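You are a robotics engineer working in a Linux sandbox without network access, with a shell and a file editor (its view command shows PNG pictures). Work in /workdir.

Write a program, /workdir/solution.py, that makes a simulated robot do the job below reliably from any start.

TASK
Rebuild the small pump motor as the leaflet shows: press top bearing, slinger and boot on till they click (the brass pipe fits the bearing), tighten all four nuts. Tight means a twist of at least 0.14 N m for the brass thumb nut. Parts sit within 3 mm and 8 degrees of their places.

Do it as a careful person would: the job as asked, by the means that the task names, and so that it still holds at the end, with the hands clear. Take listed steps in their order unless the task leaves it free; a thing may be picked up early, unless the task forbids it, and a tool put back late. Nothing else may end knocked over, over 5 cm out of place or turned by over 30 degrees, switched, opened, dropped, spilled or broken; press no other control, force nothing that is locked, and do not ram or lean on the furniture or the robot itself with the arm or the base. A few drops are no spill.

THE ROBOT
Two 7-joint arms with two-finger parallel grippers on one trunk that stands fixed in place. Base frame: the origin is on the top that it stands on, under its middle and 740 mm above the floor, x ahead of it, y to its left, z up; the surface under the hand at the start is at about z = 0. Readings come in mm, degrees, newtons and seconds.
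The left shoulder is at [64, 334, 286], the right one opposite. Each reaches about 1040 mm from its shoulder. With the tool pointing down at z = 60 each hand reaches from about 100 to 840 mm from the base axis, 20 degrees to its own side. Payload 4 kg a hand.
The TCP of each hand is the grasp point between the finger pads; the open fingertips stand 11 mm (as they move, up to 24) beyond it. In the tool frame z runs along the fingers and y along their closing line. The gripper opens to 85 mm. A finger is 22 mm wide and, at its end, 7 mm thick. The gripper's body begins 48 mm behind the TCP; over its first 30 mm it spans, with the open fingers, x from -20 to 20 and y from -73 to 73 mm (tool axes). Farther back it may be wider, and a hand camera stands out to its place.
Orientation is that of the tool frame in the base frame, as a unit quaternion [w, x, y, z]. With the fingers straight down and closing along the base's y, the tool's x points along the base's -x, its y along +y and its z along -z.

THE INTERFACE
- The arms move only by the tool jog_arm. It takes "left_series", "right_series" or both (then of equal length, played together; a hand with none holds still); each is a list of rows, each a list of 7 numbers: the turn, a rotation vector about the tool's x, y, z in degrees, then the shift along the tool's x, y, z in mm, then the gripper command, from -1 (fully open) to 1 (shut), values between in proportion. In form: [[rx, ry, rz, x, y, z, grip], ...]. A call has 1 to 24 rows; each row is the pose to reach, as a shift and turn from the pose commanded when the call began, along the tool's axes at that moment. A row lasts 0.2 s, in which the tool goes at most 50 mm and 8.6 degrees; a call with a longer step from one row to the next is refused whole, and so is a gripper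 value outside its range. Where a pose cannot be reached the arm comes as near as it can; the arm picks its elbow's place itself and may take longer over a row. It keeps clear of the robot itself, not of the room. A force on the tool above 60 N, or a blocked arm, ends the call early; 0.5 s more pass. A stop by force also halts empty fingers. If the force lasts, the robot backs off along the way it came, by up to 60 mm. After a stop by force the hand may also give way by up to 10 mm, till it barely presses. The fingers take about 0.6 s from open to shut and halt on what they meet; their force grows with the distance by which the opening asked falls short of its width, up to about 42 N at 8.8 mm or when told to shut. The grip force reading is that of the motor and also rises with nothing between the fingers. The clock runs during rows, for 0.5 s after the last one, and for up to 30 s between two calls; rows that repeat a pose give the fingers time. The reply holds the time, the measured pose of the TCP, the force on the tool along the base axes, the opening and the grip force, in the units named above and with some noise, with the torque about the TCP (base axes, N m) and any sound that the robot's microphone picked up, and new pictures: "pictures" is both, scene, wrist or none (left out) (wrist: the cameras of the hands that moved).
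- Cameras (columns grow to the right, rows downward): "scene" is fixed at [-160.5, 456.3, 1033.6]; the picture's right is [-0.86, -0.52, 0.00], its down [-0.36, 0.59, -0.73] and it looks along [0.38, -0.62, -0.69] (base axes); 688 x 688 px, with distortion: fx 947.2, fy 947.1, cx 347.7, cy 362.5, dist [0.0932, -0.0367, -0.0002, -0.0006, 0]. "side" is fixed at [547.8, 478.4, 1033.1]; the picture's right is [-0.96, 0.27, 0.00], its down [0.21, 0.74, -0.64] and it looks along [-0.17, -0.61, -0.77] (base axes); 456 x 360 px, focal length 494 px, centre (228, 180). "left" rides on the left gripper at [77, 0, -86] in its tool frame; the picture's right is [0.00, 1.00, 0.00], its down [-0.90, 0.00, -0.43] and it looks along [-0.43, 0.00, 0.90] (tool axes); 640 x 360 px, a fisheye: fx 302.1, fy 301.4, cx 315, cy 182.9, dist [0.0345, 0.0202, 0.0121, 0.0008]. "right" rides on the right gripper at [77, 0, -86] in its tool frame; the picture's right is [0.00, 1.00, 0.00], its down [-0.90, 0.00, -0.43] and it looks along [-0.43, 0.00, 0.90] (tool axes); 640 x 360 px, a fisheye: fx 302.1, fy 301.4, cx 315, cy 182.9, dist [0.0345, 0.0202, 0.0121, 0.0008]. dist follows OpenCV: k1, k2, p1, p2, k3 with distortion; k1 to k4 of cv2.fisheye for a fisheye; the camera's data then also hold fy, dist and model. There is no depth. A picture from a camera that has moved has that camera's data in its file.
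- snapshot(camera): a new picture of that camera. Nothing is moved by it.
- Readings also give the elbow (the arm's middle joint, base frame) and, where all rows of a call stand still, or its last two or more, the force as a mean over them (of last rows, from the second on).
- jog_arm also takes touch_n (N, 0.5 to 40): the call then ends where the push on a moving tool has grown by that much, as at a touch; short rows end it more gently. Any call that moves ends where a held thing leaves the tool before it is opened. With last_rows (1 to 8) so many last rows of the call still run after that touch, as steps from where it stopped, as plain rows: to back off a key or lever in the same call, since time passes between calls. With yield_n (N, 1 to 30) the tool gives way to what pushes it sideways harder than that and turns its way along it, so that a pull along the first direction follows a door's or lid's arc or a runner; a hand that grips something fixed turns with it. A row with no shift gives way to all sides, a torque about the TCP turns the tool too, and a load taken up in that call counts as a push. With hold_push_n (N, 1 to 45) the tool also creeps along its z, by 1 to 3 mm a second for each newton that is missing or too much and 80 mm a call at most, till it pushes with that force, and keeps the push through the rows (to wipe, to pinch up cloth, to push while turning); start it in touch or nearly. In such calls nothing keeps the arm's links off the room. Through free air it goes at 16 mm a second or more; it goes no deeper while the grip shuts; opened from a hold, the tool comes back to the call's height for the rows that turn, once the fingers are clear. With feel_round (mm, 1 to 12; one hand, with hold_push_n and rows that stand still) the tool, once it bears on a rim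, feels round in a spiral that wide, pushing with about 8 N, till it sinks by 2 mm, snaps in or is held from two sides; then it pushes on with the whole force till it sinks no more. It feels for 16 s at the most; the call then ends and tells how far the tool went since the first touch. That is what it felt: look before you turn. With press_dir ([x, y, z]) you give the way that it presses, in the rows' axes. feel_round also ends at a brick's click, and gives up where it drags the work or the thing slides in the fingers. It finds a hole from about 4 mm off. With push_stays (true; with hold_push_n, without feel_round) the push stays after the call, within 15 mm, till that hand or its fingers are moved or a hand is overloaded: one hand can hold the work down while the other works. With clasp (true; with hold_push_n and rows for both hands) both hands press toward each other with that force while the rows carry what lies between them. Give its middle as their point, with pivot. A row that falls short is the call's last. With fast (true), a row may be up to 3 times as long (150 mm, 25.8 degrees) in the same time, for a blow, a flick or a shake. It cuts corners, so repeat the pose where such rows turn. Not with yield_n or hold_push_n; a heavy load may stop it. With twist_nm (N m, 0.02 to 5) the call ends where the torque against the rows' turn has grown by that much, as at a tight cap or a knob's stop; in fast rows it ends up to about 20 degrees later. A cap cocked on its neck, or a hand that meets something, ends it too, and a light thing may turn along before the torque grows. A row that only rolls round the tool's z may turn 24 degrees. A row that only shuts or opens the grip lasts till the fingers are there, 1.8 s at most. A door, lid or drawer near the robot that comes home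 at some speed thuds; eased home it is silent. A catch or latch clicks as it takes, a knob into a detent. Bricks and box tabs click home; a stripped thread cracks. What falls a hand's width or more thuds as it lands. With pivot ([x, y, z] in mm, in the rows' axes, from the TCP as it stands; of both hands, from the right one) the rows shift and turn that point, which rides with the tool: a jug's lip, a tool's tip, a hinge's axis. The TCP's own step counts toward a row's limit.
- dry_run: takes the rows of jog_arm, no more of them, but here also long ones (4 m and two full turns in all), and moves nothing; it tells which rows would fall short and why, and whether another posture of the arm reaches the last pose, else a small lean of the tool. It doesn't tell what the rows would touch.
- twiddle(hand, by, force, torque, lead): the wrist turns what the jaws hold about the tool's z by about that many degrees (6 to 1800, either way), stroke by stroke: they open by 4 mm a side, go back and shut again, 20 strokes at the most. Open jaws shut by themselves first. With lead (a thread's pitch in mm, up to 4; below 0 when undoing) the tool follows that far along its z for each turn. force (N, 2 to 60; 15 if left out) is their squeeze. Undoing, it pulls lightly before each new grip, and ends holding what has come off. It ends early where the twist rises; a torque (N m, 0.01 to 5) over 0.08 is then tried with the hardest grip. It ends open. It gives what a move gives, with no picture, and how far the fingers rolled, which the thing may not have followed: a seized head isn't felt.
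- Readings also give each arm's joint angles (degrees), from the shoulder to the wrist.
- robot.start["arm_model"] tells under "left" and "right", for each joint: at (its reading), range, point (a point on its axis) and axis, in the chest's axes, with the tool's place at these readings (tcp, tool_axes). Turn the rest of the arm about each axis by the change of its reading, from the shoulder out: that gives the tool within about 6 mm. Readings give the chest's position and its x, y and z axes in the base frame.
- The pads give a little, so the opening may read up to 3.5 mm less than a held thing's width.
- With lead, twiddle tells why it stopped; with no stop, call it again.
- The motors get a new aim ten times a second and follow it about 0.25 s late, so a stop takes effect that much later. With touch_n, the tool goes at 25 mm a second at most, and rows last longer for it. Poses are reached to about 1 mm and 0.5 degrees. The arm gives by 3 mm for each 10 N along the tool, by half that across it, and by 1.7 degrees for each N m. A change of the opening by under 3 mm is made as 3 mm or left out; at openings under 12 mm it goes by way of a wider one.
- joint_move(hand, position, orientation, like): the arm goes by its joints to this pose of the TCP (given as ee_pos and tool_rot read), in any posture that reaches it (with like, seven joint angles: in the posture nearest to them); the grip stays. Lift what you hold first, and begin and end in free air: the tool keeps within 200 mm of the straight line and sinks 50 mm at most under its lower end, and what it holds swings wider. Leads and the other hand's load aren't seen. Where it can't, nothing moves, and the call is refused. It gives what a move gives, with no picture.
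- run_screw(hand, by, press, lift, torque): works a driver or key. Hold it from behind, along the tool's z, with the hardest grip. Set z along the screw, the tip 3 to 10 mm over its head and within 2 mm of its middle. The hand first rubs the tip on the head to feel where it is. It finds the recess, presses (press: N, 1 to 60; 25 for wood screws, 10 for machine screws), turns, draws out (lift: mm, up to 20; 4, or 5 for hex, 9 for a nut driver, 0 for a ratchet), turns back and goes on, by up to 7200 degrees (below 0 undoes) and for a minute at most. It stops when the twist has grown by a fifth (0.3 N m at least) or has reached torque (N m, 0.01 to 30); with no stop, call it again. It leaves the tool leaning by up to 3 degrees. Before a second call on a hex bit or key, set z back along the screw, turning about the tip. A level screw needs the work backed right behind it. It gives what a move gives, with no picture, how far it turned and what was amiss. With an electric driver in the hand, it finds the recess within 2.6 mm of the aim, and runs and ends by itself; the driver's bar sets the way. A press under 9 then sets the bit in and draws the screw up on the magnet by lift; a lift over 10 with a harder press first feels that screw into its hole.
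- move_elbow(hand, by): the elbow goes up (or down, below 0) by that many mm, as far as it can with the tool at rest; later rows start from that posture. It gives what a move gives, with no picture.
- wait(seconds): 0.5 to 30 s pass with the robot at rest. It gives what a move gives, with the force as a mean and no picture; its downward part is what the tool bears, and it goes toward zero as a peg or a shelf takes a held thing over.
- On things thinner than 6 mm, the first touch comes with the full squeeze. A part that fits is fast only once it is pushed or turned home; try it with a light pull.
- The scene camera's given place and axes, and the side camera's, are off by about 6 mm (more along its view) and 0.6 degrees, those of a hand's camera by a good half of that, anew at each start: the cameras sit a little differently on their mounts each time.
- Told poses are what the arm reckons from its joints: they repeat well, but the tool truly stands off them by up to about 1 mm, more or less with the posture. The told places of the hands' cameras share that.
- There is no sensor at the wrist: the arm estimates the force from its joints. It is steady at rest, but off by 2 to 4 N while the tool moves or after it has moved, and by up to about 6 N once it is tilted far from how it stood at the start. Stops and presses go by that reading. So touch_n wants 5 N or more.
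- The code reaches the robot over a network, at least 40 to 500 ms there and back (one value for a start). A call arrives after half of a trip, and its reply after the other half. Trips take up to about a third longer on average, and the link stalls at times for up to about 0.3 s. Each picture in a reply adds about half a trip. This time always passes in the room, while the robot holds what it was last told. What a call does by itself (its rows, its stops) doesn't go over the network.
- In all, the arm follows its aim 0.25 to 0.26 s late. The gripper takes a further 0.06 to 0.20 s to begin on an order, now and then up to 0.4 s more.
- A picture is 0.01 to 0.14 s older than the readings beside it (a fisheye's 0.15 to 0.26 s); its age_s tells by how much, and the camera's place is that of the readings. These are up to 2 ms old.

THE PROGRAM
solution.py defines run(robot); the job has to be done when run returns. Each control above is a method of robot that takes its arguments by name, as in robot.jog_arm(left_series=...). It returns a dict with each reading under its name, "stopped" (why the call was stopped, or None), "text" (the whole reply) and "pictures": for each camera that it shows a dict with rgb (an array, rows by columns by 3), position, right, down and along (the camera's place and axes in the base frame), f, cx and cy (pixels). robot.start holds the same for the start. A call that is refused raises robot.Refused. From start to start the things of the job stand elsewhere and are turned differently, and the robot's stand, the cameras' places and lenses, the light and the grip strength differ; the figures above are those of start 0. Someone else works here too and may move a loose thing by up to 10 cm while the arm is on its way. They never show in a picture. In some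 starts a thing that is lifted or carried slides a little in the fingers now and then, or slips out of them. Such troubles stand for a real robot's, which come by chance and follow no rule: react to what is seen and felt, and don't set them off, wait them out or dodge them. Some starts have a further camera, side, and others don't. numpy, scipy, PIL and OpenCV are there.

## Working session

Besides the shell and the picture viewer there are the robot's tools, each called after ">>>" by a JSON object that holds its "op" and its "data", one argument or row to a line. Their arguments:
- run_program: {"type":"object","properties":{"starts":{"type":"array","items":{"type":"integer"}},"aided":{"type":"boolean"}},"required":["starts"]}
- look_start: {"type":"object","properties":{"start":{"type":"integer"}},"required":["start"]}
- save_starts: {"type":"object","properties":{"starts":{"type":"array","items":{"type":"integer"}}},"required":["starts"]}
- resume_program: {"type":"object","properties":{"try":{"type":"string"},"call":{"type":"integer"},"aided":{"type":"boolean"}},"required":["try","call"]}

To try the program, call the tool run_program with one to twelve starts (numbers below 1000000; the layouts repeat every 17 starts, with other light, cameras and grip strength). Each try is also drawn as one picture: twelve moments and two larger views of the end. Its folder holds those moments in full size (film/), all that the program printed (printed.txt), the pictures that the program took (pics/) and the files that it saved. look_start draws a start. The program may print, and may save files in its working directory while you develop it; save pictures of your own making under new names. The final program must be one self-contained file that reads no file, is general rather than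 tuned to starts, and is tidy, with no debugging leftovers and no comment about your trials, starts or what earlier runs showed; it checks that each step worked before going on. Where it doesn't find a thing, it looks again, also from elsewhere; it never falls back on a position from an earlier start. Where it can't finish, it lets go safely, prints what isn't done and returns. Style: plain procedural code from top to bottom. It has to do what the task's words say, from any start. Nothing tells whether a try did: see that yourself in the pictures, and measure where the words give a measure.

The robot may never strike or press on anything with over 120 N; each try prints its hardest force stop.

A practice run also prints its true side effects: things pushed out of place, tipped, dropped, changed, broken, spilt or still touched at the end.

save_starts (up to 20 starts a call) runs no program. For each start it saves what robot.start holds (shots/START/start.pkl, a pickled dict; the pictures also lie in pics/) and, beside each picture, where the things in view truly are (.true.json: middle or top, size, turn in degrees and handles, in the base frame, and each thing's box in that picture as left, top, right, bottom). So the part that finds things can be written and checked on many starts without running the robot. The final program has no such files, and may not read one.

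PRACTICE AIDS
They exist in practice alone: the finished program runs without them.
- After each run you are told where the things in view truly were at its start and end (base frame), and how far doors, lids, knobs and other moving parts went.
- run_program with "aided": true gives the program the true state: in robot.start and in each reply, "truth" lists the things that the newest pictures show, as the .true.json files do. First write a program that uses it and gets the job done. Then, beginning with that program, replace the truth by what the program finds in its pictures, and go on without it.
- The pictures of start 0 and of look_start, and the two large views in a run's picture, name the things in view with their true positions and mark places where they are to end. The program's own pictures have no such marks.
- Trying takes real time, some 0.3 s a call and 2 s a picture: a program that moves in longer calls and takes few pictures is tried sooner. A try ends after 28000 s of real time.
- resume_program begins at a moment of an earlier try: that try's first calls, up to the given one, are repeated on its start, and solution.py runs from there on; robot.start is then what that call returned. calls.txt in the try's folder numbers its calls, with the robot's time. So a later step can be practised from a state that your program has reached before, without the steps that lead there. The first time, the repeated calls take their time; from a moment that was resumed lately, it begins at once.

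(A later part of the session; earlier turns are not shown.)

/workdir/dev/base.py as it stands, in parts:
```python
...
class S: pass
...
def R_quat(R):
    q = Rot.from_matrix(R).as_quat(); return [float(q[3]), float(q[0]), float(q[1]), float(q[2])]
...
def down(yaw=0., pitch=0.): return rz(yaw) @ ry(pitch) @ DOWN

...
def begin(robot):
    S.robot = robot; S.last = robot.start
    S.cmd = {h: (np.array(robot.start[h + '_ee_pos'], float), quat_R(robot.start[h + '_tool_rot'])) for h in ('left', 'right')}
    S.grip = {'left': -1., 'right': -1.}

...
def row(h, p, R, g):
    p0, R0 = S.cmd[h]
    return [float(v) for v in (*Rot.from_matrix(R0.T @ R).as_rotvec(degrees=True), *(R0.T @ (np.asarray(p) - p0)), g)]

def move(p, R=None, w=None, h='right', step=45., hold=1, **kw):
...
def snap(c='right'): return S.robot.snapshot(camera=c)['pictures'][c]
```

View /workdir/v/a.png

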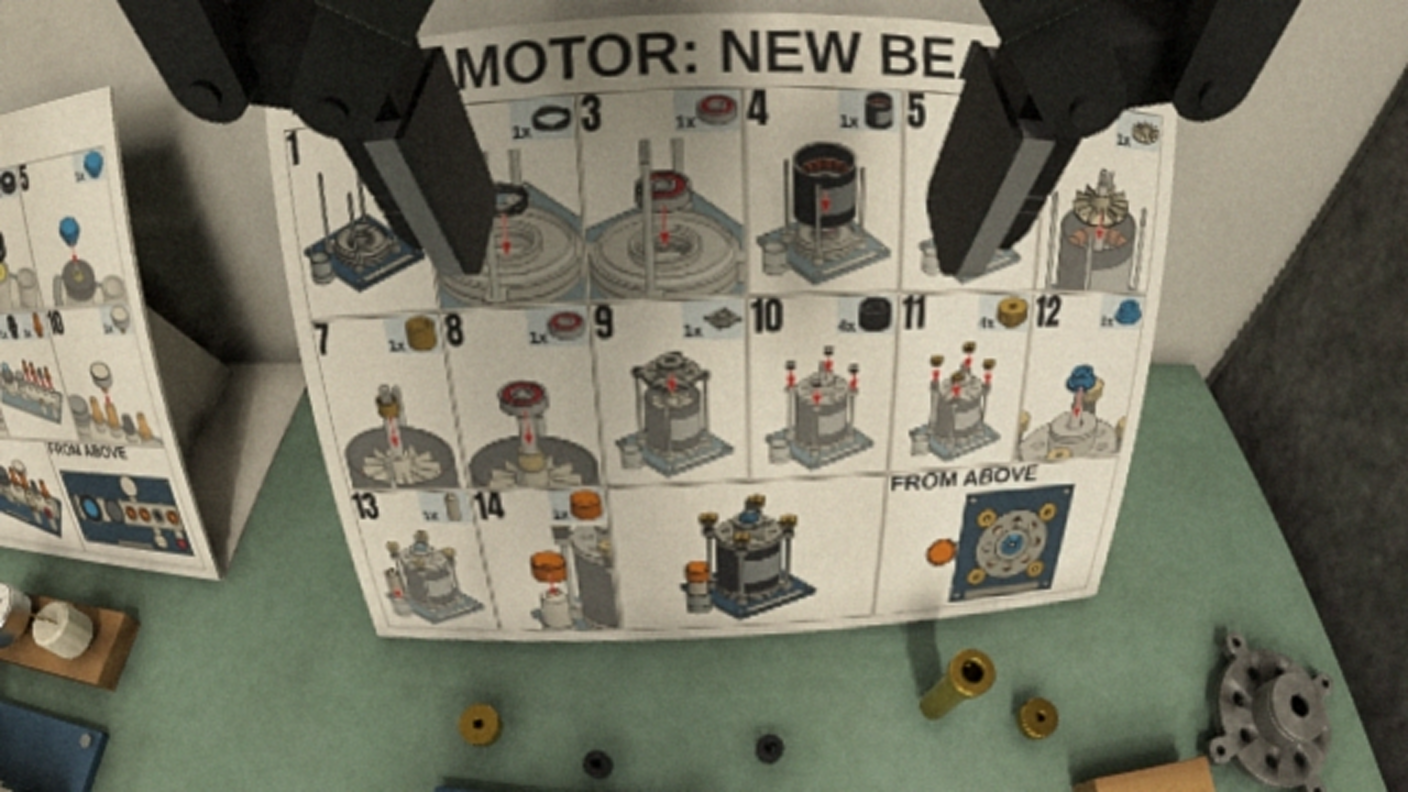

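View /workdir/v/b.png

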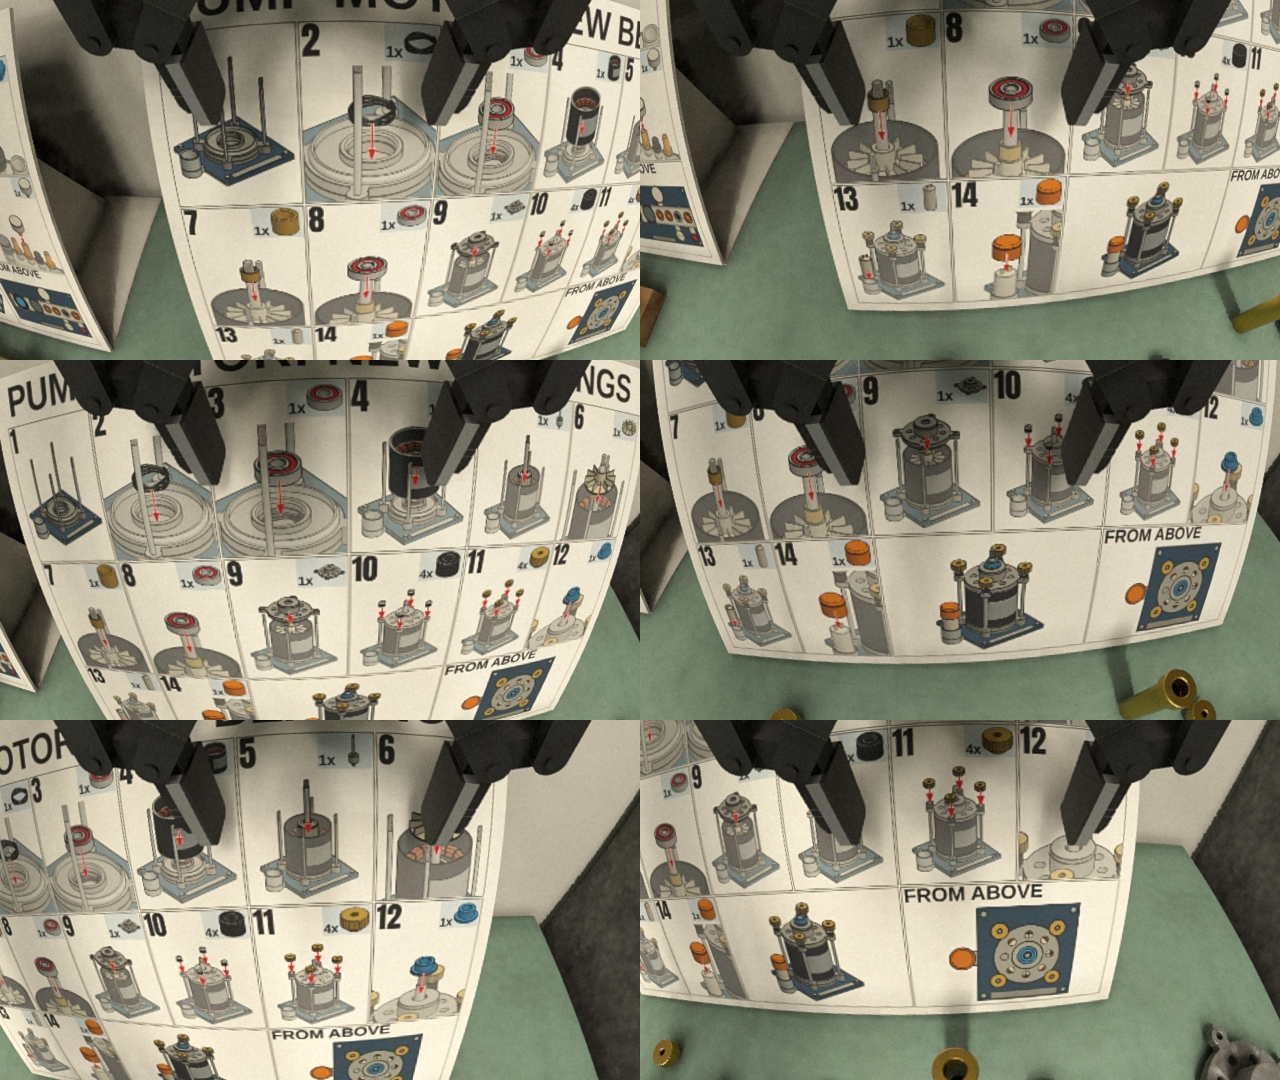

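```bash
cd /workdir; cat > dev/e2.py <<'EOF'
def run(robot):
    import json,pickle
    begin(robot)
    move([456,150,392],h='left')
    CAM=np.array([77,0,-86.])
    out=[]
    def look(tgt,dist,yaw,pitch):
        R=down(yaw,pitch)
        along=R@np.array([-0.43,0,0.9])
        p=np.array(tgt,float)-along*dist-R@CAM
        r=move(p,R,w=85,hold=3,pictures='wrist')
        out.append((r['pictures']['right'],r.get('truth')))
        print(np.round(p),[t['name'][-8:] for t in (r.get('truth') or {}).get('things',[])] if isinstance(r.get('truth'),dict) else len(r.get('truth') or []), r['stopped'])
    look([380,-220,20],330,0,25)
    look([380,-220,20],330,0,0)
    look([380,-220,60],270,0,-10)
    look([380,-220,60],270,-50,-10)
    look([380,-220,60],270,-100,-10)
    look([230,-200,0],260,-45,10)
    look([230,-200,0],190,-45,0)
    look([230,-450,40],260,-60,0)
    look([200,-600,0],250,-60,0)
    look([400,-620,0],290,-60,0)
    look([450,-500,0],220,-20,0)
    look([450,-180,0],280,0,0)
    pickle.dump(out,open('e2.pkl','wb'))
    print(robot.start['truth'])
EOF
cat dev/base.py dev/e2.py > solution.py
```

```text
(no output)
```

>>> {"op": "run_program", "data": {
  "starts": [0],
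  "aided": true
}}

```text
start 0: the program ran to its end; ended at 34 s after 13 calls; force stops 0; side effects: none; picture: runs/003_start0/film.png
truly, at the start (base frame, mm): wave spring middle [403.0, -115.0, 4.0], turned -149.0 degrees; small ball bearing middle [256.0, -699.0, 5.0], turned 163.0 degrees; small stator middle [204.0, -450.0, 40.0], turned 2.0 degrees; small rotor middle [332.0, -627.0, 69.0], turned -118.0 degrees; cooling fan middle [149.0, -568.0, 14.0], turned 35.0 degrees; brass shaft sleeve middle [184.0, -279.0, 6.0], turned -134.0 degrees; small end bell middle [454.0, -638.0, 16.0], turned 59.0 degrees; stud spacer middle [364.0, -384.0, 5.0], turned -82.0 degrees; stud spacer middle [474.0, -338.0, 5.0], turned -144.0 degrees; stud spacer middle [465.0, -253.0, 5.0], turned -115.0 degrees; stud spacer middle [310.0, -334.0, 5.0], turned 170.0 degrees; small capacitor middle [415.0, -310.0, 32.0], turned -160.0 degrees; small ball bearing middle [248.0, -156.0, 5.0], turned 79.0 degrees; brass thumb nut middle [478.0, -480.0, 7.0], turned 112.0 degrees; brass thumb nut middle [319.0, -537.0, 7.0], turned 94.0 degrees; brass thumb nut middle [305.0, -468.0, 7.0], turned 31.0 degrees
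truly, at the end (base frame, mm): wave spring middle [403.0, -115.0, 4.0], turned -149.0 degrees; small ball bearing middle [256.0, -699.0, 5.0], turned 163.0 degrees; small stator middle [204.0, -450.0, 40.0], turned 2.0 degrees; small rotor middle [332.0, -627.0, 69.0], turned -118.0 degrees; cooling fan middle [149.0, -568.0, 14.0], turned 35.0 degrees; brass shaft sleeve middle [184.0, -279.0, 6.0], turned -134.0 degrees; small end bell middle [454.0, -638.0, 16.0], turned 59.0 degrees; stud spacer middle [364.0, -384.0, 5.0], turned -82.0 degrees; stud spacer middle [474.0, -338.0, 5.0], turned -144.0 degrees; stud spacer middle [465.0, -253.0, 5.0], turned -115.0 degrees; stud spacer middle [310.0, -334.0, 5.0], turned 170.0 degrees; small capacitor middle [415.0, -310.0, 32.0], turned -160.0 degrees; small ball bearing middle [248.0, -156.0, 5.0], turned 79.0 degrees; brass thumb nut middle [478.0, -480.0, 7.0], turned 112.0 degrees; brass thumb nut middle [319.0, -537.0, 7.0], turned 94.0 degrees; brass thumb nut middle [305.0, -468.0, 7.0], turned 31.0 degrees
16 None
[ 213. -420.  188.] 16 None
[ 185. -574.  139.] 16 None
[ 376. -579.  175.] 16 None
[ 433. -494.  112.] 16 stopped in row 8 (right hand): the arm was blocked (hand on something outside); the commanded pose is now the measured one
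[ 407. -180.  166.] 16 None
[{'name': 'wave spring', 'centre': [403.0, -115.0, 4.0], 'size': [29.0, 29.0, 8.0], 'yaw': -149.0, 'tilt': 0, 'foot_top_z': [0.0, 8.0]}, {'name': 'small ball bearing', 'centre': [256.0, -699.0, 5.0], 'size': [30.0, 30.0, 9.0], 'yaw': 163.0, 'tilt': 0, 'foot_top_z': [0.0, 9.0]}, {'name': 'small stator', 'centre': [204.0, -450.0, 40.0], 'size': [83.0, 83.0, 80.0], 'yaw': 2.0, 'tilt': 0, 'foot_top_z': [0.0, 80.0]}, {'name': 'small rotor', 'centre': [332.0, -627.0, 69.0], 'size': [37.0, 37.0, 138.0], 'yaw': -118.0, 'tilt': 0, 'foot_top_z': [0.0, 138.0]}, {'name': 'cooling fan', 'centre': [149.0, -568.0, 14.0], 'size': [60.0, 60.0, 28.0], 'yaw': 35.0, 'tilt': 0, 'foot_top_z': [0.0, 28.0]}, {'name': 'brass shaft sleeve', 'centre': [184.0, -279.0, 6.0], 'size': [16.0, 16.0, 12.0], 'yaw': -134.0, 'tilt': 0, 'foot_top_z': [0.0, 12.0]}, {'name': 'small end bell', 'centre': [454.0, -638.0, 16.0], 'size': [86.0, 86.0, 32.0], 'yaw': 59.0, 'tilt': 0, 'foot_top_z': [0.0, 32.0]}, {'name': 'stud spacer', 'centre': [364.0, -384.0, 5.0], 'size': [14.0, 14.0, 10.0], 'yaw': -82.0, 'tilt': 0, 'foot_top_z': [0.0, 10.0]}, {'name': 'stud spacer', 'centre': [474.0, -338.0, 5.0], 'size': [14.0, 14.0, 10.0], 'yaw': -144.0, 'tilt': 0, 'foot_top_z': [0.0, 10.0]}, {'name': 'stud spacer', 'centre': [465.0, -253.0, 5.0], 'size': [14.0, 14.0, 10.0], 'yaw': -115.0, 'tilt': 0, 'foot_top_z': [0.0, 10.0]}, {'name': 'stud spacer', 'centre': [310.0, -334.0, 5.0], 'size': [14.0, 14.0, 10.0], 'yaw': 170.0, 'tilt': 0, 'foot_top_z': [0.0, 10.0]}, {'name': 'small capacitor', 'centre': [415.0, -310.0, 32.0], 'size': [25.0, 25.0, 63.0], 'yaw': -160.0, 'tilt': 0, 'foot_top_z': [0.0, 63.0]}, {'name': 'small ball bearing', 'centre': [248.0, -156.0, 5.0], 'size': [30.0, 30.0, 9.0], 'yaw': 79.0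, 'tilt': 0, 'foot_top_z': [0.0, 9.0]}, {'name': 'brass thumb nut', 'centre': [478.0, -480.0, 7.0], 'size': [22.0, 22.0, 13.0], 'yaw': 112.0, 'tilt': 0, 'foot_top_z': [0.0, 13.0]}, {'name': 'brass thumb nut', 'centre': [319.0, -537.0, 7.0], 'size': [22.0, 22.0, 13.0], 'yaw': 94.0, 'tilt': 0, 'foot_top_z': [0.0, 13.0]}, {'name': 'brass thumb nut', 'centre': [305.0, -468.0, 7.0], 'size': [22.0, 22.0, 13.0], 'yaw': 31.0, 'tilt': 0, 'foot_top_z': [0.0, 13.0]}]
```

```bash
cd /workdir; cut -c1-160 runs/003_start0/printed.txt; ls . runs/003_start0; python3 -c "
import cv2,glob,numpy as np
fs=sorted(glob.glob('runs/003_start0/pics/*right.png'))[1:]
ims=[cv2.rotate(cv2.imread(f),cv2.ROTATE_180) for f in fs]
cv2.imwrite('v/a.png',np.vstack([np.hstack(ims[2*i:2*i+2]) for i in range(3)]))
cv2.imwrite('v/b.png',np.vstack([np.hstack(ims[2*i:2*i+2]) for i in range(3,6)]))
"
```

```text
[ 410. -220.  239.] 16 None
[ 315. -220.  231.] 16 None
[ 314. -220.  208.] 16 None
[ 338. -170.  208.] 16 None
[ 391. -155.  208.] 16 None
[ 224. -194.  152.] 16 None
[ 227. -197.   85.] 16 None
[ 213. -420.  188.] 16 None
[ 185. -574.  139.] 16 None
[ 376. -579.  175.] 16 None
[ 433. -494.  112.] 16 stopped in row 8 (right hand): the arm was blocked (hand on something outside); the commanded pose is now the measured one
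[ 407. -180.  166.] 16 None
[{'name': 'wave spring', 'centre': [403.0, -115.0, 4.0], 'size': [29.0, 29.0, 8.0], 'yaw': -149.0, 'tilt': 0, 'foot_top_z': [0.0, 8.0]}, {'name': 'small ball be
.:
dev
pics
runs
shots
solution.py
start0
v

runs/003_start0:
calls.txt
e2.pkl
film
film.png
pics
printed.txt
solution.py
```

View /workdir/v/a.png

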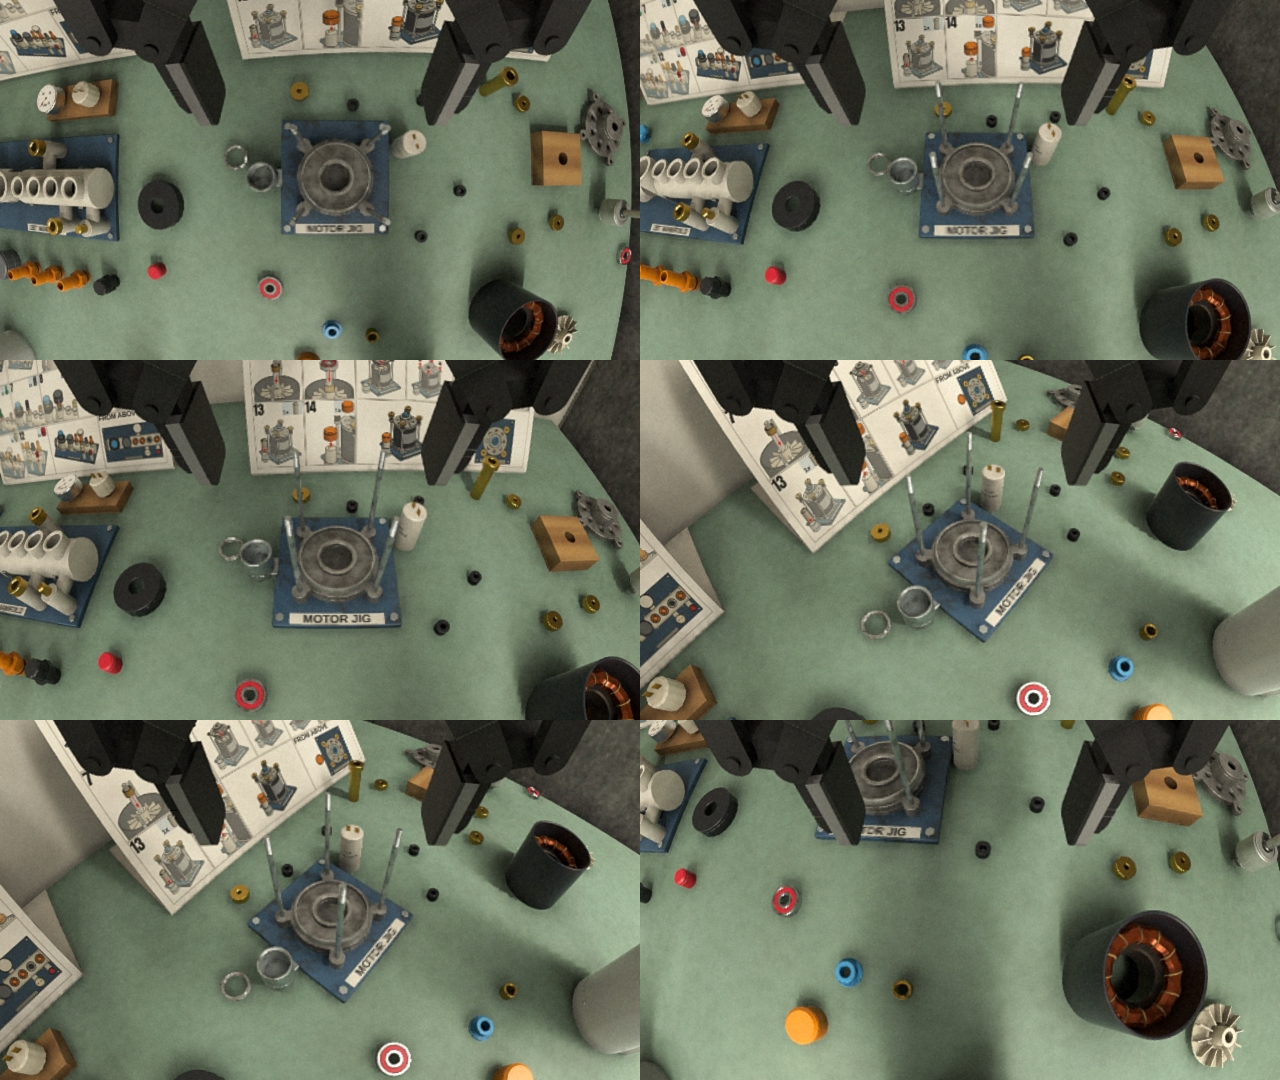

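View /workdir/v/b.png

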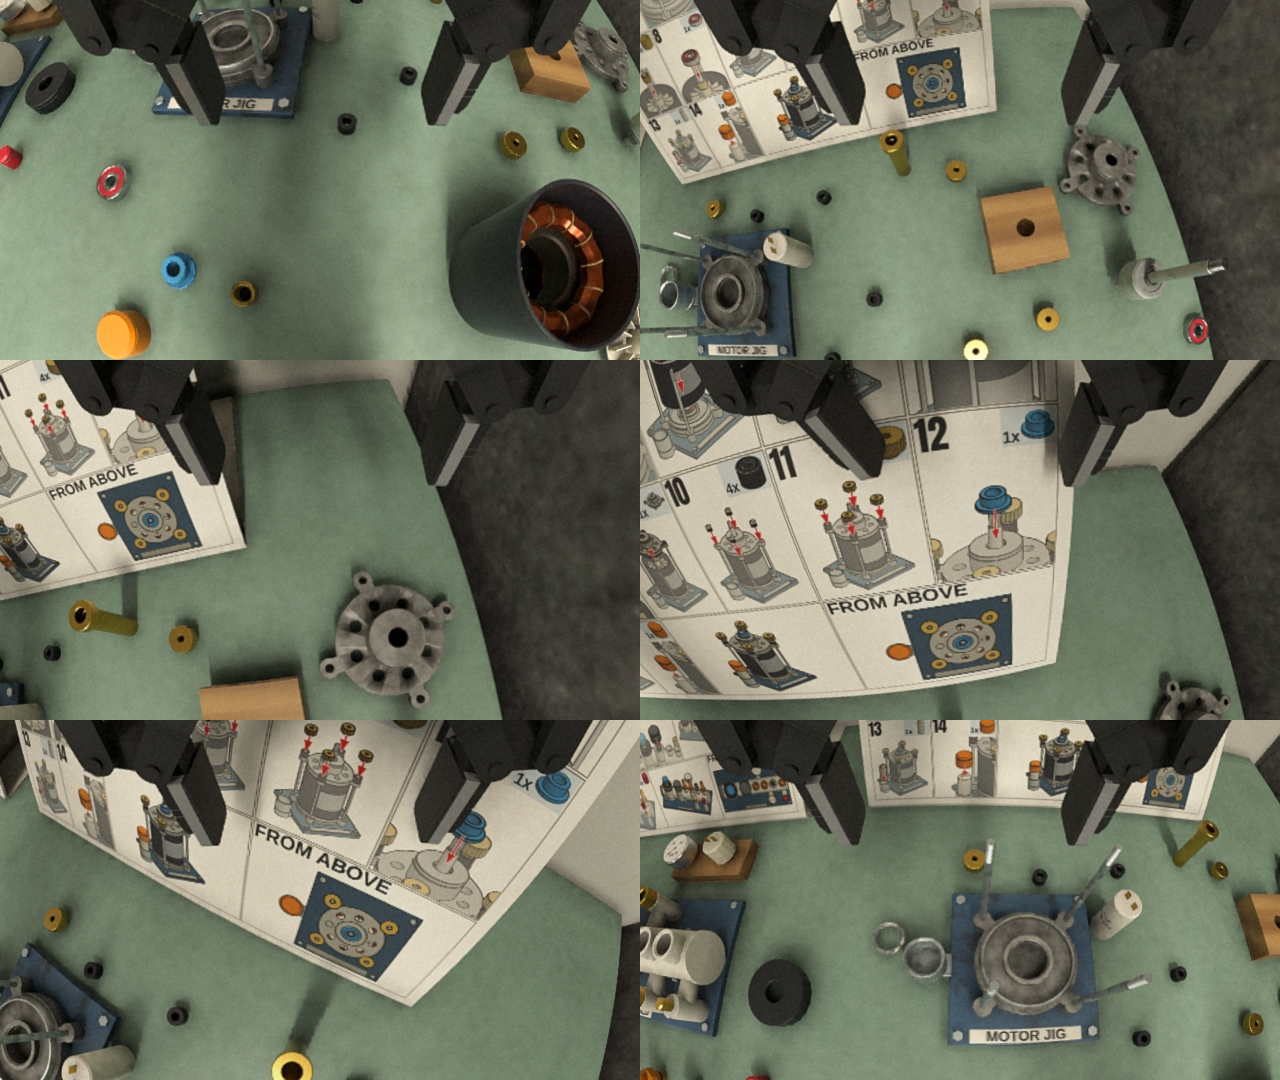

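```bash
cd /workdir; cat > dev/t2.py <<'EOF'
import json,glob,cv2,numpy as np
sizes={}
for s in range(17):
    T=json.load(open(f'shots/{s}/pics/000_scene.true.json'))['things']
    P=np.array([t['centre'] for t in T])
    for t in T: sizes.setdefault(t['name'],set()).add((tuple(t['size']),t['tilt'],tuple(t['foot_top_z'])))
    d={t['name']:(t['centre'][:2],t['yaw']) for t in T}
    D=np.linalg.norm(P[:,None,:2]-P[None,:,:2],axis=2)-np.array([t['size'][0]/2 for t in T])[:,None]-np.array([t['size'][0]/2 for t in T])[None]+np.eye(16)*999
    print(s,P.min(0)[:2],P.max(0)[:2],'gap',D.min().round(),'stator',d['small stator'],'rotor',d['small rotor'][0],'mindist base',np.linalg.norm(P[:,:2]-[60,-330],axis=1).min().round())
for k,v in sizes.items(): print(k,v)
ims=[cv2.resize(cv2.imread(f'shots/{s}/pics/000_scene.png'),(380,380),interpolation=cv2.INTER_AREA) for s in range(10,17)]
ims.append(cv2.resize(cv2.imread(f'shots/13/pics/000_side.png'),(380,380),interpolation=cv2.INTER_AREA))
cv2.imwrite('v/a.png',np.vstack([np.hstack(ims[i*4:i*4+4]) for i in range(2)]))
EOF
python3 dev/t2.py
```

```text
0 [ 149. -699.] [ 478. -115.] gap 46.0 stator ([204.0, -450.0], 2.0) rotor [332.0, -627.0] mindist base 134.0
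1 [ 135. -671.] [481. -91.] gap 27.0 stator ([152.0, -477.0], -63.0) rotor [481.0, -613.0] mindist base 146.0
2 [  96. -642.] [502. -75.] gap 28.0 stator ([119.0, -441.0], -18.0) rotor [179.0, -591.0] mindist base 101.0
3 [ 109. -356.] [510. 207.] gap 31.0 stator ([201.0, -322.0], 11.0) rotor [488.0, -285.0] mindist base 141.0
4 [ 121. -699.] [526. -51.] gap 32.0 stator ([153.0, -576.0], -115.0) rotor [177.0, -468.0] mindist base 91.0
5 [  61. -652.] [503. -59.] gap 34.0 stator ([161.0, -437.0], -18.0) rotor [343.0, -355.0] mindist base 128.0
6 [ 118. -673.] [536. -74.] gap 31.0 stator ([181.0, -560.0], 96.0) rotor [461.0, -619.0] mindist base 86.0
7 [  51. -654.] [ 508. -113.] gap 36.0 stator ([51.0, -553.0], -121.0) rotor [483.0, -610.0] mindist base 112.0
8 [ -19. -617.] [ 434. -152.] gap 24.0 stator ([-19.0, -471.0], 72.0) rotor [354.0, -158.0] mindist base 94.0
9 [ 109. -384.] [490. 197.] gap 20.0 stator ([252.0, -181.0], -92.0) rotor [170.0, -175.0] mindist base 152.0
10 [ 133. -654.] [484. -46.] gap 36.0 stator ([133.0, -527.0], -57.0) rotor [484.0, -560.0] mindist base 77.0
11 [  90. -702.] [ 499. -180.] gap 39.0 stator ([275.0, -502.0], -90.0) rotor [90.0, -562.0] mindist base 155.0
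12 [ 100. -655.] [494. -99.] gap 23.0 stator ([348.0, -350.0], -32.0) rotor [203.0, -241.0] mindist base 114.0
13 [  -2. -353.] [462. 271.] gap 32.0 stator ([-2.0, -183.0], 28.0) rotor [277.0, -164.0] mindist base 160.0
14 [  25. -724.] [ 449. -137.] gap 22.0 stator ([420.0, -448.0], -101.0) rotor [27.0, -479.0] mindist base 93.0
15 [   0. -695.] [ 456. -155.] gap 32.0 stator ([171.0, -509.0], -15.0) rotor [440.0, -660.0] mindist base 132.0
16 [  56. -646.] [ 505. -110.] gap 25.0 stator ([56.0, -560.0], -120.0) rotor [154.0, -414.0] mindist base 96.0
wave spring {((29.0, 29.0, 8.0), 0, (0.0, 8.0))}
small ball bearing {((30.0, 30.0, 9.0), 0, (0.0, 9.0))}
small stator {((83.0, 83.0, 80.0), 0, (0.0, 80.0))}
small rotor {((37.0, 37.0, 138.0), 0, (0.0, 138.0))}
cooling fan {((60.0, 60.0, 28.0), 0, (0.0, 28.0))}
brass shaft sleeve {((16.0, 16.0, 12.0), 0, (0.0, 12.0))}
small end bell {((86.0, 86.0, 32.0), 0, (0.0, 32.0))}
stud spacer {((14.0, 14.0, 10.0), 0, (0.0, 10.0))}
small capacitor {((25.0, 25.0, 63.0), 0, (0.0, 63.0))}
brass thumb nut {((22.0, 22.0, 13.0), 0, (0.0, 13.0))}
```

View /workdir/v/a.png

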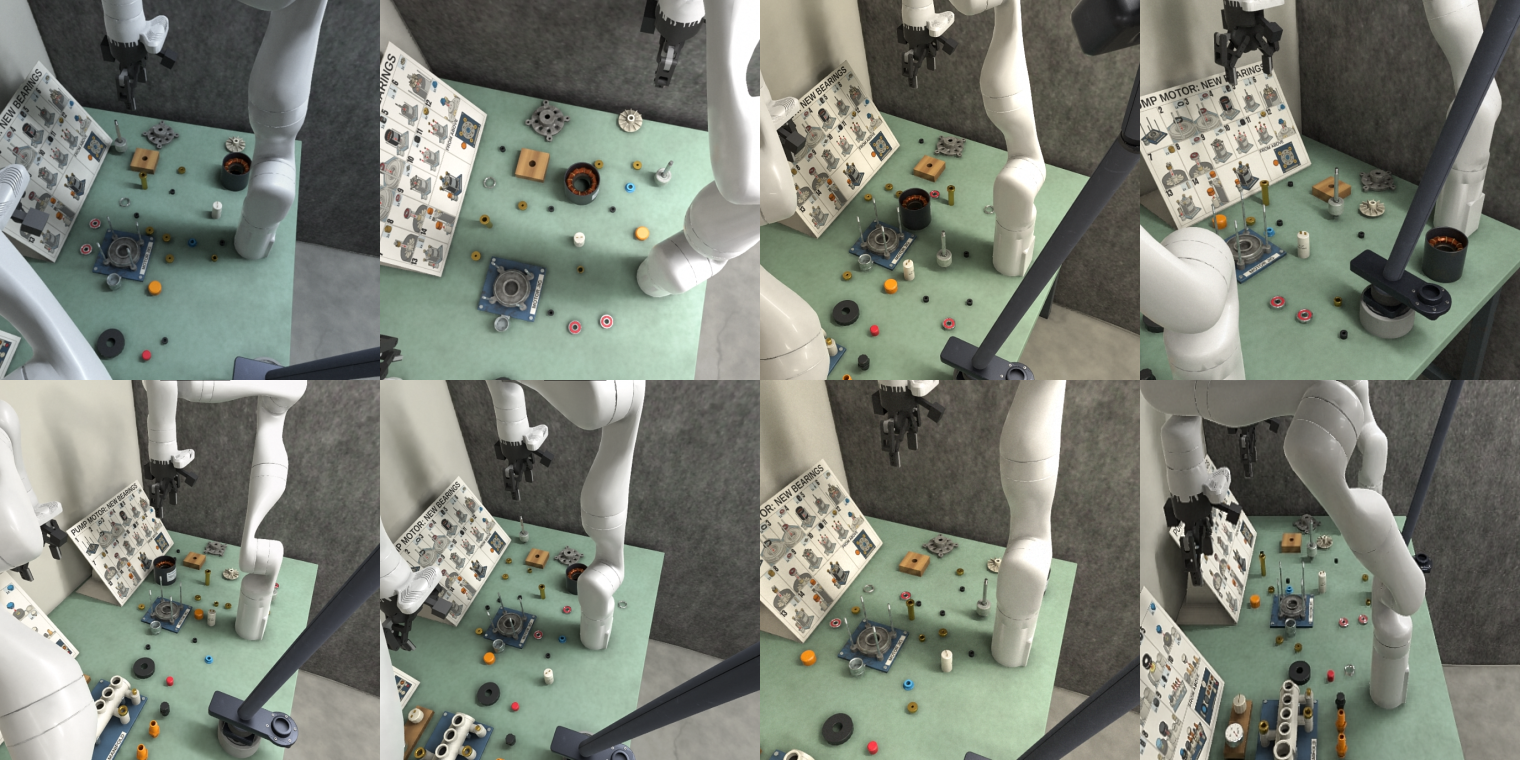

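```bash
cd /workdir; cat > dev/kin.py <<'EOF'

def axis_turn(a, deg):
    t = math.radians(deg); c, s = math.cos(t), math.sin(t); x, y, z = a; v = 1 - c
    return np.array([[c + x*x*v, x*y*v - z*s, x*z*v + y*s], [y*x*v + z*s, c + y*y*v, y*z*v - x*s], [z*x*v - y*s, z*y*v + x*s, c + z*z*v]])

def load_arms(start):
    S.arm = {}
    c = np.array(start['chest position'], float)
    for h in ('left', 'right'):
        m = start['arm_model'][h]
        ax = np.array(m['axis'], float)
        S.arm[h] = dict(at=np.array(m['at'], float), lim=np.array(m['range'], float), point=np.array(m['point'], float) + c,
                        axis=ax / np.linalg.norm(ax, axis=1, keepdims=True), tcp=np.array(m['tcp'], float) + c, R=np.array(m['tool_axes'], float).T)

def fk(h, q):
    m = S.arm[h]; R = np.eye(3); t = np.zeros(3); pts = []; axs = []
    for i in range(7):
        pts.append(R @ m['point'][i] + t); axs.append(R @ m['axis'][i])
        Ri = axis_turn(m['axis'][i], q[i] - m['at'][i])
        t = R @ (m['point'][i] - Ri @ m['point'][i]) + t; R = R @ Ri
    return R @ m['tcp'] + t, R @ m['R'], np.array(pts), np.array(axs)

def ik(h, p, R, q0, iters=60):
    m = S.arm[h]; q = np.array(q0, float); lim = m['lim']
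    for i in range(iters):
        p1, R1, pts, axs = fk(h, q)
        e = np.r_[(p - p1) / 300., Rot.from_matrix(R @ R1.T).as_rotvec()]
        if np.abs(e).max() < 1e-3 and i > 10: break
        J = np.vstack([np.cross(axs, p1 - pts).T / 300., axs.T])
        Ji = J.T @ np.linalg.inv(J @ J.T + 1e-3 * np.eye(6))
        z = -0.3 * np.radians(q) * np.array([0, 0, 1, 0, 0, 0, 0])
        dq = Ji @ e + (z - Ji @ (J @ z)) * (i < iters - 15)
        q = np.clip(q + np.degrees(dq * min(1, 0.4 / np.abs(dq).max())), lim[:, 0] + 1, lim[:, 1] - 1)
    return q, np.abs(e).max()
EOF
cat > dev/t3.py <<'EOF'
exec(open('dev/base.py').read()); exec(open('dev/kin.py').read())
import pickle
np.set_printoptions(suppress=True,precision=2,linewidth=150)
for s in (0,5):
    st=pickle.load(open(f'shots/{s}/start.pkl','rb')); load_arms(st)
    for h in ('right','left'):
        p,R,pts,axs=fk(h,np.zeros(7)); print(h,p,R.round(2).tolist()); print(np.c_[pts,axs]) if s==0 else 0
st=pickle.load(open(f'shots/0/start.pkl','rb')); load_arms(st)
print(fk('right',[43.5, 37.4, 50.1, 82.8, -31.7, 58.7, -169.9])[0], [630.3, -199.5, 224.8])
print(fk('right',[103.4, -41.4, 66.8, 102.1, 37.8, 95.6, 141.3])[0], [372.7, -395.3, 329.9])
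for yaw in (0,90,180,270):
    print(ik('right',np.array([380,-220,200.]),down(yaw),[0,10,0,90,0,80,yaw-180]))
EOF
python3 dev/t3.py
```

```text
right [  59.92 -328.83 1330.27] [[-1.0, 0.0, 0.0], [-0.0, -1.0, -0.0], [0.0, -0.0, 1.0]]
[[  59.9  -330.1   157.3     0.      0.      1.  ]
 [  59.9  -335.52  285.6    -0.      1.      0.  ]
 [  59.88 -341.89  495.98   -0.     -0.     -1.  ]
 [  59.88 -335.46  706.43   -0.      1.      0.  ]
 [  59.98 -329.06  914.87   -0.      0.     -1.  ]
 [  59.99 -328.95 1020.77   -0.      1.      0.  ]
 [  59.93 -328.79 1188.17   -0.      0.     -1.  ]]
left [  59.88  328.66 1330.25] [[-1.0, 0.0, 0.0], [-0.0, -1.0, 0.0], [0.0, 0.0, 1.0]]
[[  59.9   329.9   157.3     0.      0.     -1.  ]
 [  59.84  335.28  285.6     0.      1.      0.  ]
 [  59.87  341.72  496.04    0.      0.      1.  ]
 [  59.92  335.31  706.41   -0.      1.     -0.  ]
 [  59.9   328.96  914.79    0.      0.      1.  ]
 [  59.89  328.75 1020.75   -0.      1.     -0.  ]
 [  59.89  328.61 1188.25    0.      0.      1.  ]]
right [  59.77 -328.61 1330.29] [[-1.0, 0.0, -0.0], [-0.0, -1.0, -0.0], [-0.0, -0.0, 1.0]]
left [  59.71  328.82 1330.48] [[-1.0, -0.0, -0.0], [0.0, -1.0, 0.0], [-0.0, 0.0, 1.0]]
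[ 629.88 -199.3   224.45] [630.3, -199.5, 224.8]
[ 372.84 -394.78  330.14] [372.7, -395.3, 329.9]
(array([  63.34,   16.03,   55.47,  116.2 ,  -16.02,   55.6 , -174.  ]), np.float64(0.11378932559957385))
(array([  17.63,   11.9 ,   -1.33,  114.8 ,    0.34,   53.29, -109.14]), np.float64(1.96110466921103e-06))
(array([ 17.63,  11.9 ,  -1.33, 114.81,   0.34,  53.29, -19.14]), np.float64(1.9611114109352458e-06))
(array([ 17.62,  11.9 ,  -1.33, 114.81,   0.34,  53.29,  70.86]), np.float64(1.9595187958998397e-06))
```

```bash
cd /workdir; cat > dev/e3.py <<'EOF'
import time, pickle, sys
LOG=open('log.txt','w')
def log(*a): print(*a,file=LOG,flush=True)
def wrap(a): return (a+180)%360-180
def seed(h,p,R):
    b=S.arm[h]['point'][0]; w=p-R[:,2]*310
    az=math.degrees(math.atan2(w[1]-b[1],w[0]-b[0])); yaw=math.degrees(math.atan2(-R[0,1],R[1,1]))
    s=1 if h=='right' else -1
    return [s*az,10,0,100,0,70,s*wrap(yaw-az-180)]
def jmove(p,R,h='right'):
    p=np.array(p,float)
    q,e=ik(h,p,R,seed(h,p,R))
    t=time.time(); t0=S.last['time_s']
    try: r=S.robot.joint_move(hand=h,position=[float(v) for v in p],orientation=R_quat(R),like=[float(v) for v in q])
    except S.robot.Refused as ex:
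        log('refused',p,q.round(),e,ex); return None
    S.last=r; S.cmd[h]=(p,R)
    log('jmove',p.round(),q.round(),round(e,4),r[h+'_joint angles'],r[h+'_ee_pos'],r['stopped'],'real %.1f sim %.1f'%(time.time()-t,r['time_s']-t0))
    return r
def run(robot):
    np.set_printoptions(suppress=True,precision=2,linewidth=150)
    begin(robot); load_arms(robot.start)
    r=jmove([350,480,350],down(180),'left'); log(r['text'])
    r=jmove([380,-220,250],down(180))
    for tgt,yaw,pitch in [([260,-330,25],180,0),([290,-330,25],180,0),([310,-330,25],180,0),([200,-330,25],180,0),([200,-330,25],180,-20),([160,-330,25],180,-30),([137,-330,25],180,-35),([137,-330,25],180,-45),([160,-330,25],90,0)]:
        R=down(yaw,pitch)
        d=robot.dry_run(right_series=[row('right',tgt,R,0.)])
        log(tgt,yaw,pitch,R[:,2].round(2),ik('right',np.array(tgt,float),R,seed('right',np.array(tgt,float),R)),d['text'][-420:], list(d.keys()))
    for tgt,yaw,pitch in [([260,-330,25],180,0),([200,-330,25],180,0),([170,-330,25],180,0),([137,-330,25],180,0),([137,-330,25],180,-15),([137,-330,25],90,0),([170,-450,25],90,0)]:
        R=down(yaw,pitch)
        d=robot.dry_run(left_series=[row('left',tgt,R,0.)])
        log('L',tgt,yaw,pitch,R[:,2].round(2),d['text'][-420:])
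    t=time.time()
    move([330,-50,250],down(180)); log(S.last['right_joint angles'],time.time()-t)
    move([330,-50,45],down(180)); log(S.last['right_joint angles'],time.time()-t)
    for w in (85,60,40,30,20,12,0):
        move([330,-50,30],w=w,hold=4); f0=S.last['right_ft_force']
        t=time.time(); t0=S.last['time_s']
        r=move([330,-50,0],step=2,touch_n=6)
        log(w,r['right_width'],f0,r['right_ee_pos'],r['right_ft_force'],r['stopped'],'real %.1f sim %.1f'%(time.time()-t,r['time_s']-t0))
        r=robot.wait(seconds=0.5); log('   ',r['right_ee_pos'],r['right_ft_force'])
        move([330,-50,30]); log('   ',S.last['right_ee_pos'])
    t=time.time(); c=snap(); log('snap',time.time()-t)
EOF
cat dev/base.py dev/kin.py dev/e3.py > solution.py
```

```text
(no output)
```

>>> {"op": "run_program", "data": {
  "starts": [0]
}}

```text
start 0: the program ran to its end; ended at 74 s after 49 calls; force stops 0; side effects: jm ring is still touched; picture: runs/004_start0/film.png
truly, at the start (base frame, mm): wave spring middle [403.0, -115.0, 4.0], turned -149.0 degrees; small ball bearing middle [256.0, -699.0, 5.0], turned 163.0 degrees; small stator middle [204.0, -450.0, 40.0], turned 2.0 degrees; small rotor middle [332.0, -627.0, 69.0], turned -118.0 degrees; cooling fan middle [149.0, -568.0, 14.0], turned 35.0 degrees; brass shaft sleeve middle [184.0, -279.0, 6.0], turned -134.0 degrees; small end bell middle [454.0, -638.0, 16.0], turned 59.0 degrees; stud spacer middle [364.0, -384.0, 5.0], turned -82.0 degrees; stud spacer middle [474.0, -338.0, 5.0], turned -144.0 degrees; stud spacer middle [465.0, -253.0, 5.0], turned -115.0 degrees; stud spacer middle [310.0, -334.0, 5.0], turned 170.0 degrees; small capacitor middle [415.0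, -310.0, 32.0], turned -160.0 degrees; small ball bearing middle [248.0, -156.0, 5.0], turned 79.0 degrees; brass thumb nut middle [478.0, -480.0, 7.0], turned 112.0 degrees; brass thumb nut middle [319.0, -537.0, 7.0], turned 94.0 degrees; brass thumb nut middle [305.0, -468.0, 7.0], turned 31.0 degrees
truly, at the end (base frame, mm): wave spring middle [403.0, -115.0, 4.0], turned -149.0 degrees; small ball bearing middle [256.0, -699.0, 5.0], turned 163.0 degrees; small stator middle [204.0, -450.0, 40.0], turned 2.0 degrees; small rotor middle [332.0, -627.0, 69.0], turned -118.0 degrees; cooling fan middle [149.0, -568.0, 14.0], turned 35.0 degrees; brass shaft sleeve middle [184.0, -279.0, 6.0], turned -134.0 degrees; small end bell middle [454.0, -638.0, 16.0], turned 59.0 degrees; stud spacer middle [364.0, -384.0, 5.0], turned -82.0 degrees; stud spacer middle [474.0, -338.0, 5.0], turned -144.0 degrees; stud spacer middle [465.0, -253.0, 5.0], turned -115.0 degrees; stud spacer middle [310.0, -334.0, 5.0], turned 170.0 degrees; small capacitor middle [415.0, -310.0, 32.0], turned -160.0 degrees; small ball bearing middle [248.0, -156.0, 5.0], turned 79.0 degrees; brass thumb nut middle [478.0, -480.0, 7.0], turned 112.0 degrees; brass thumb nut middle [319.0, -537.0, 7.0], turned 94.0 degrees; brass thumb nut middle [305.0, -468.0, 7.0], turned 31.0 degrees
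```

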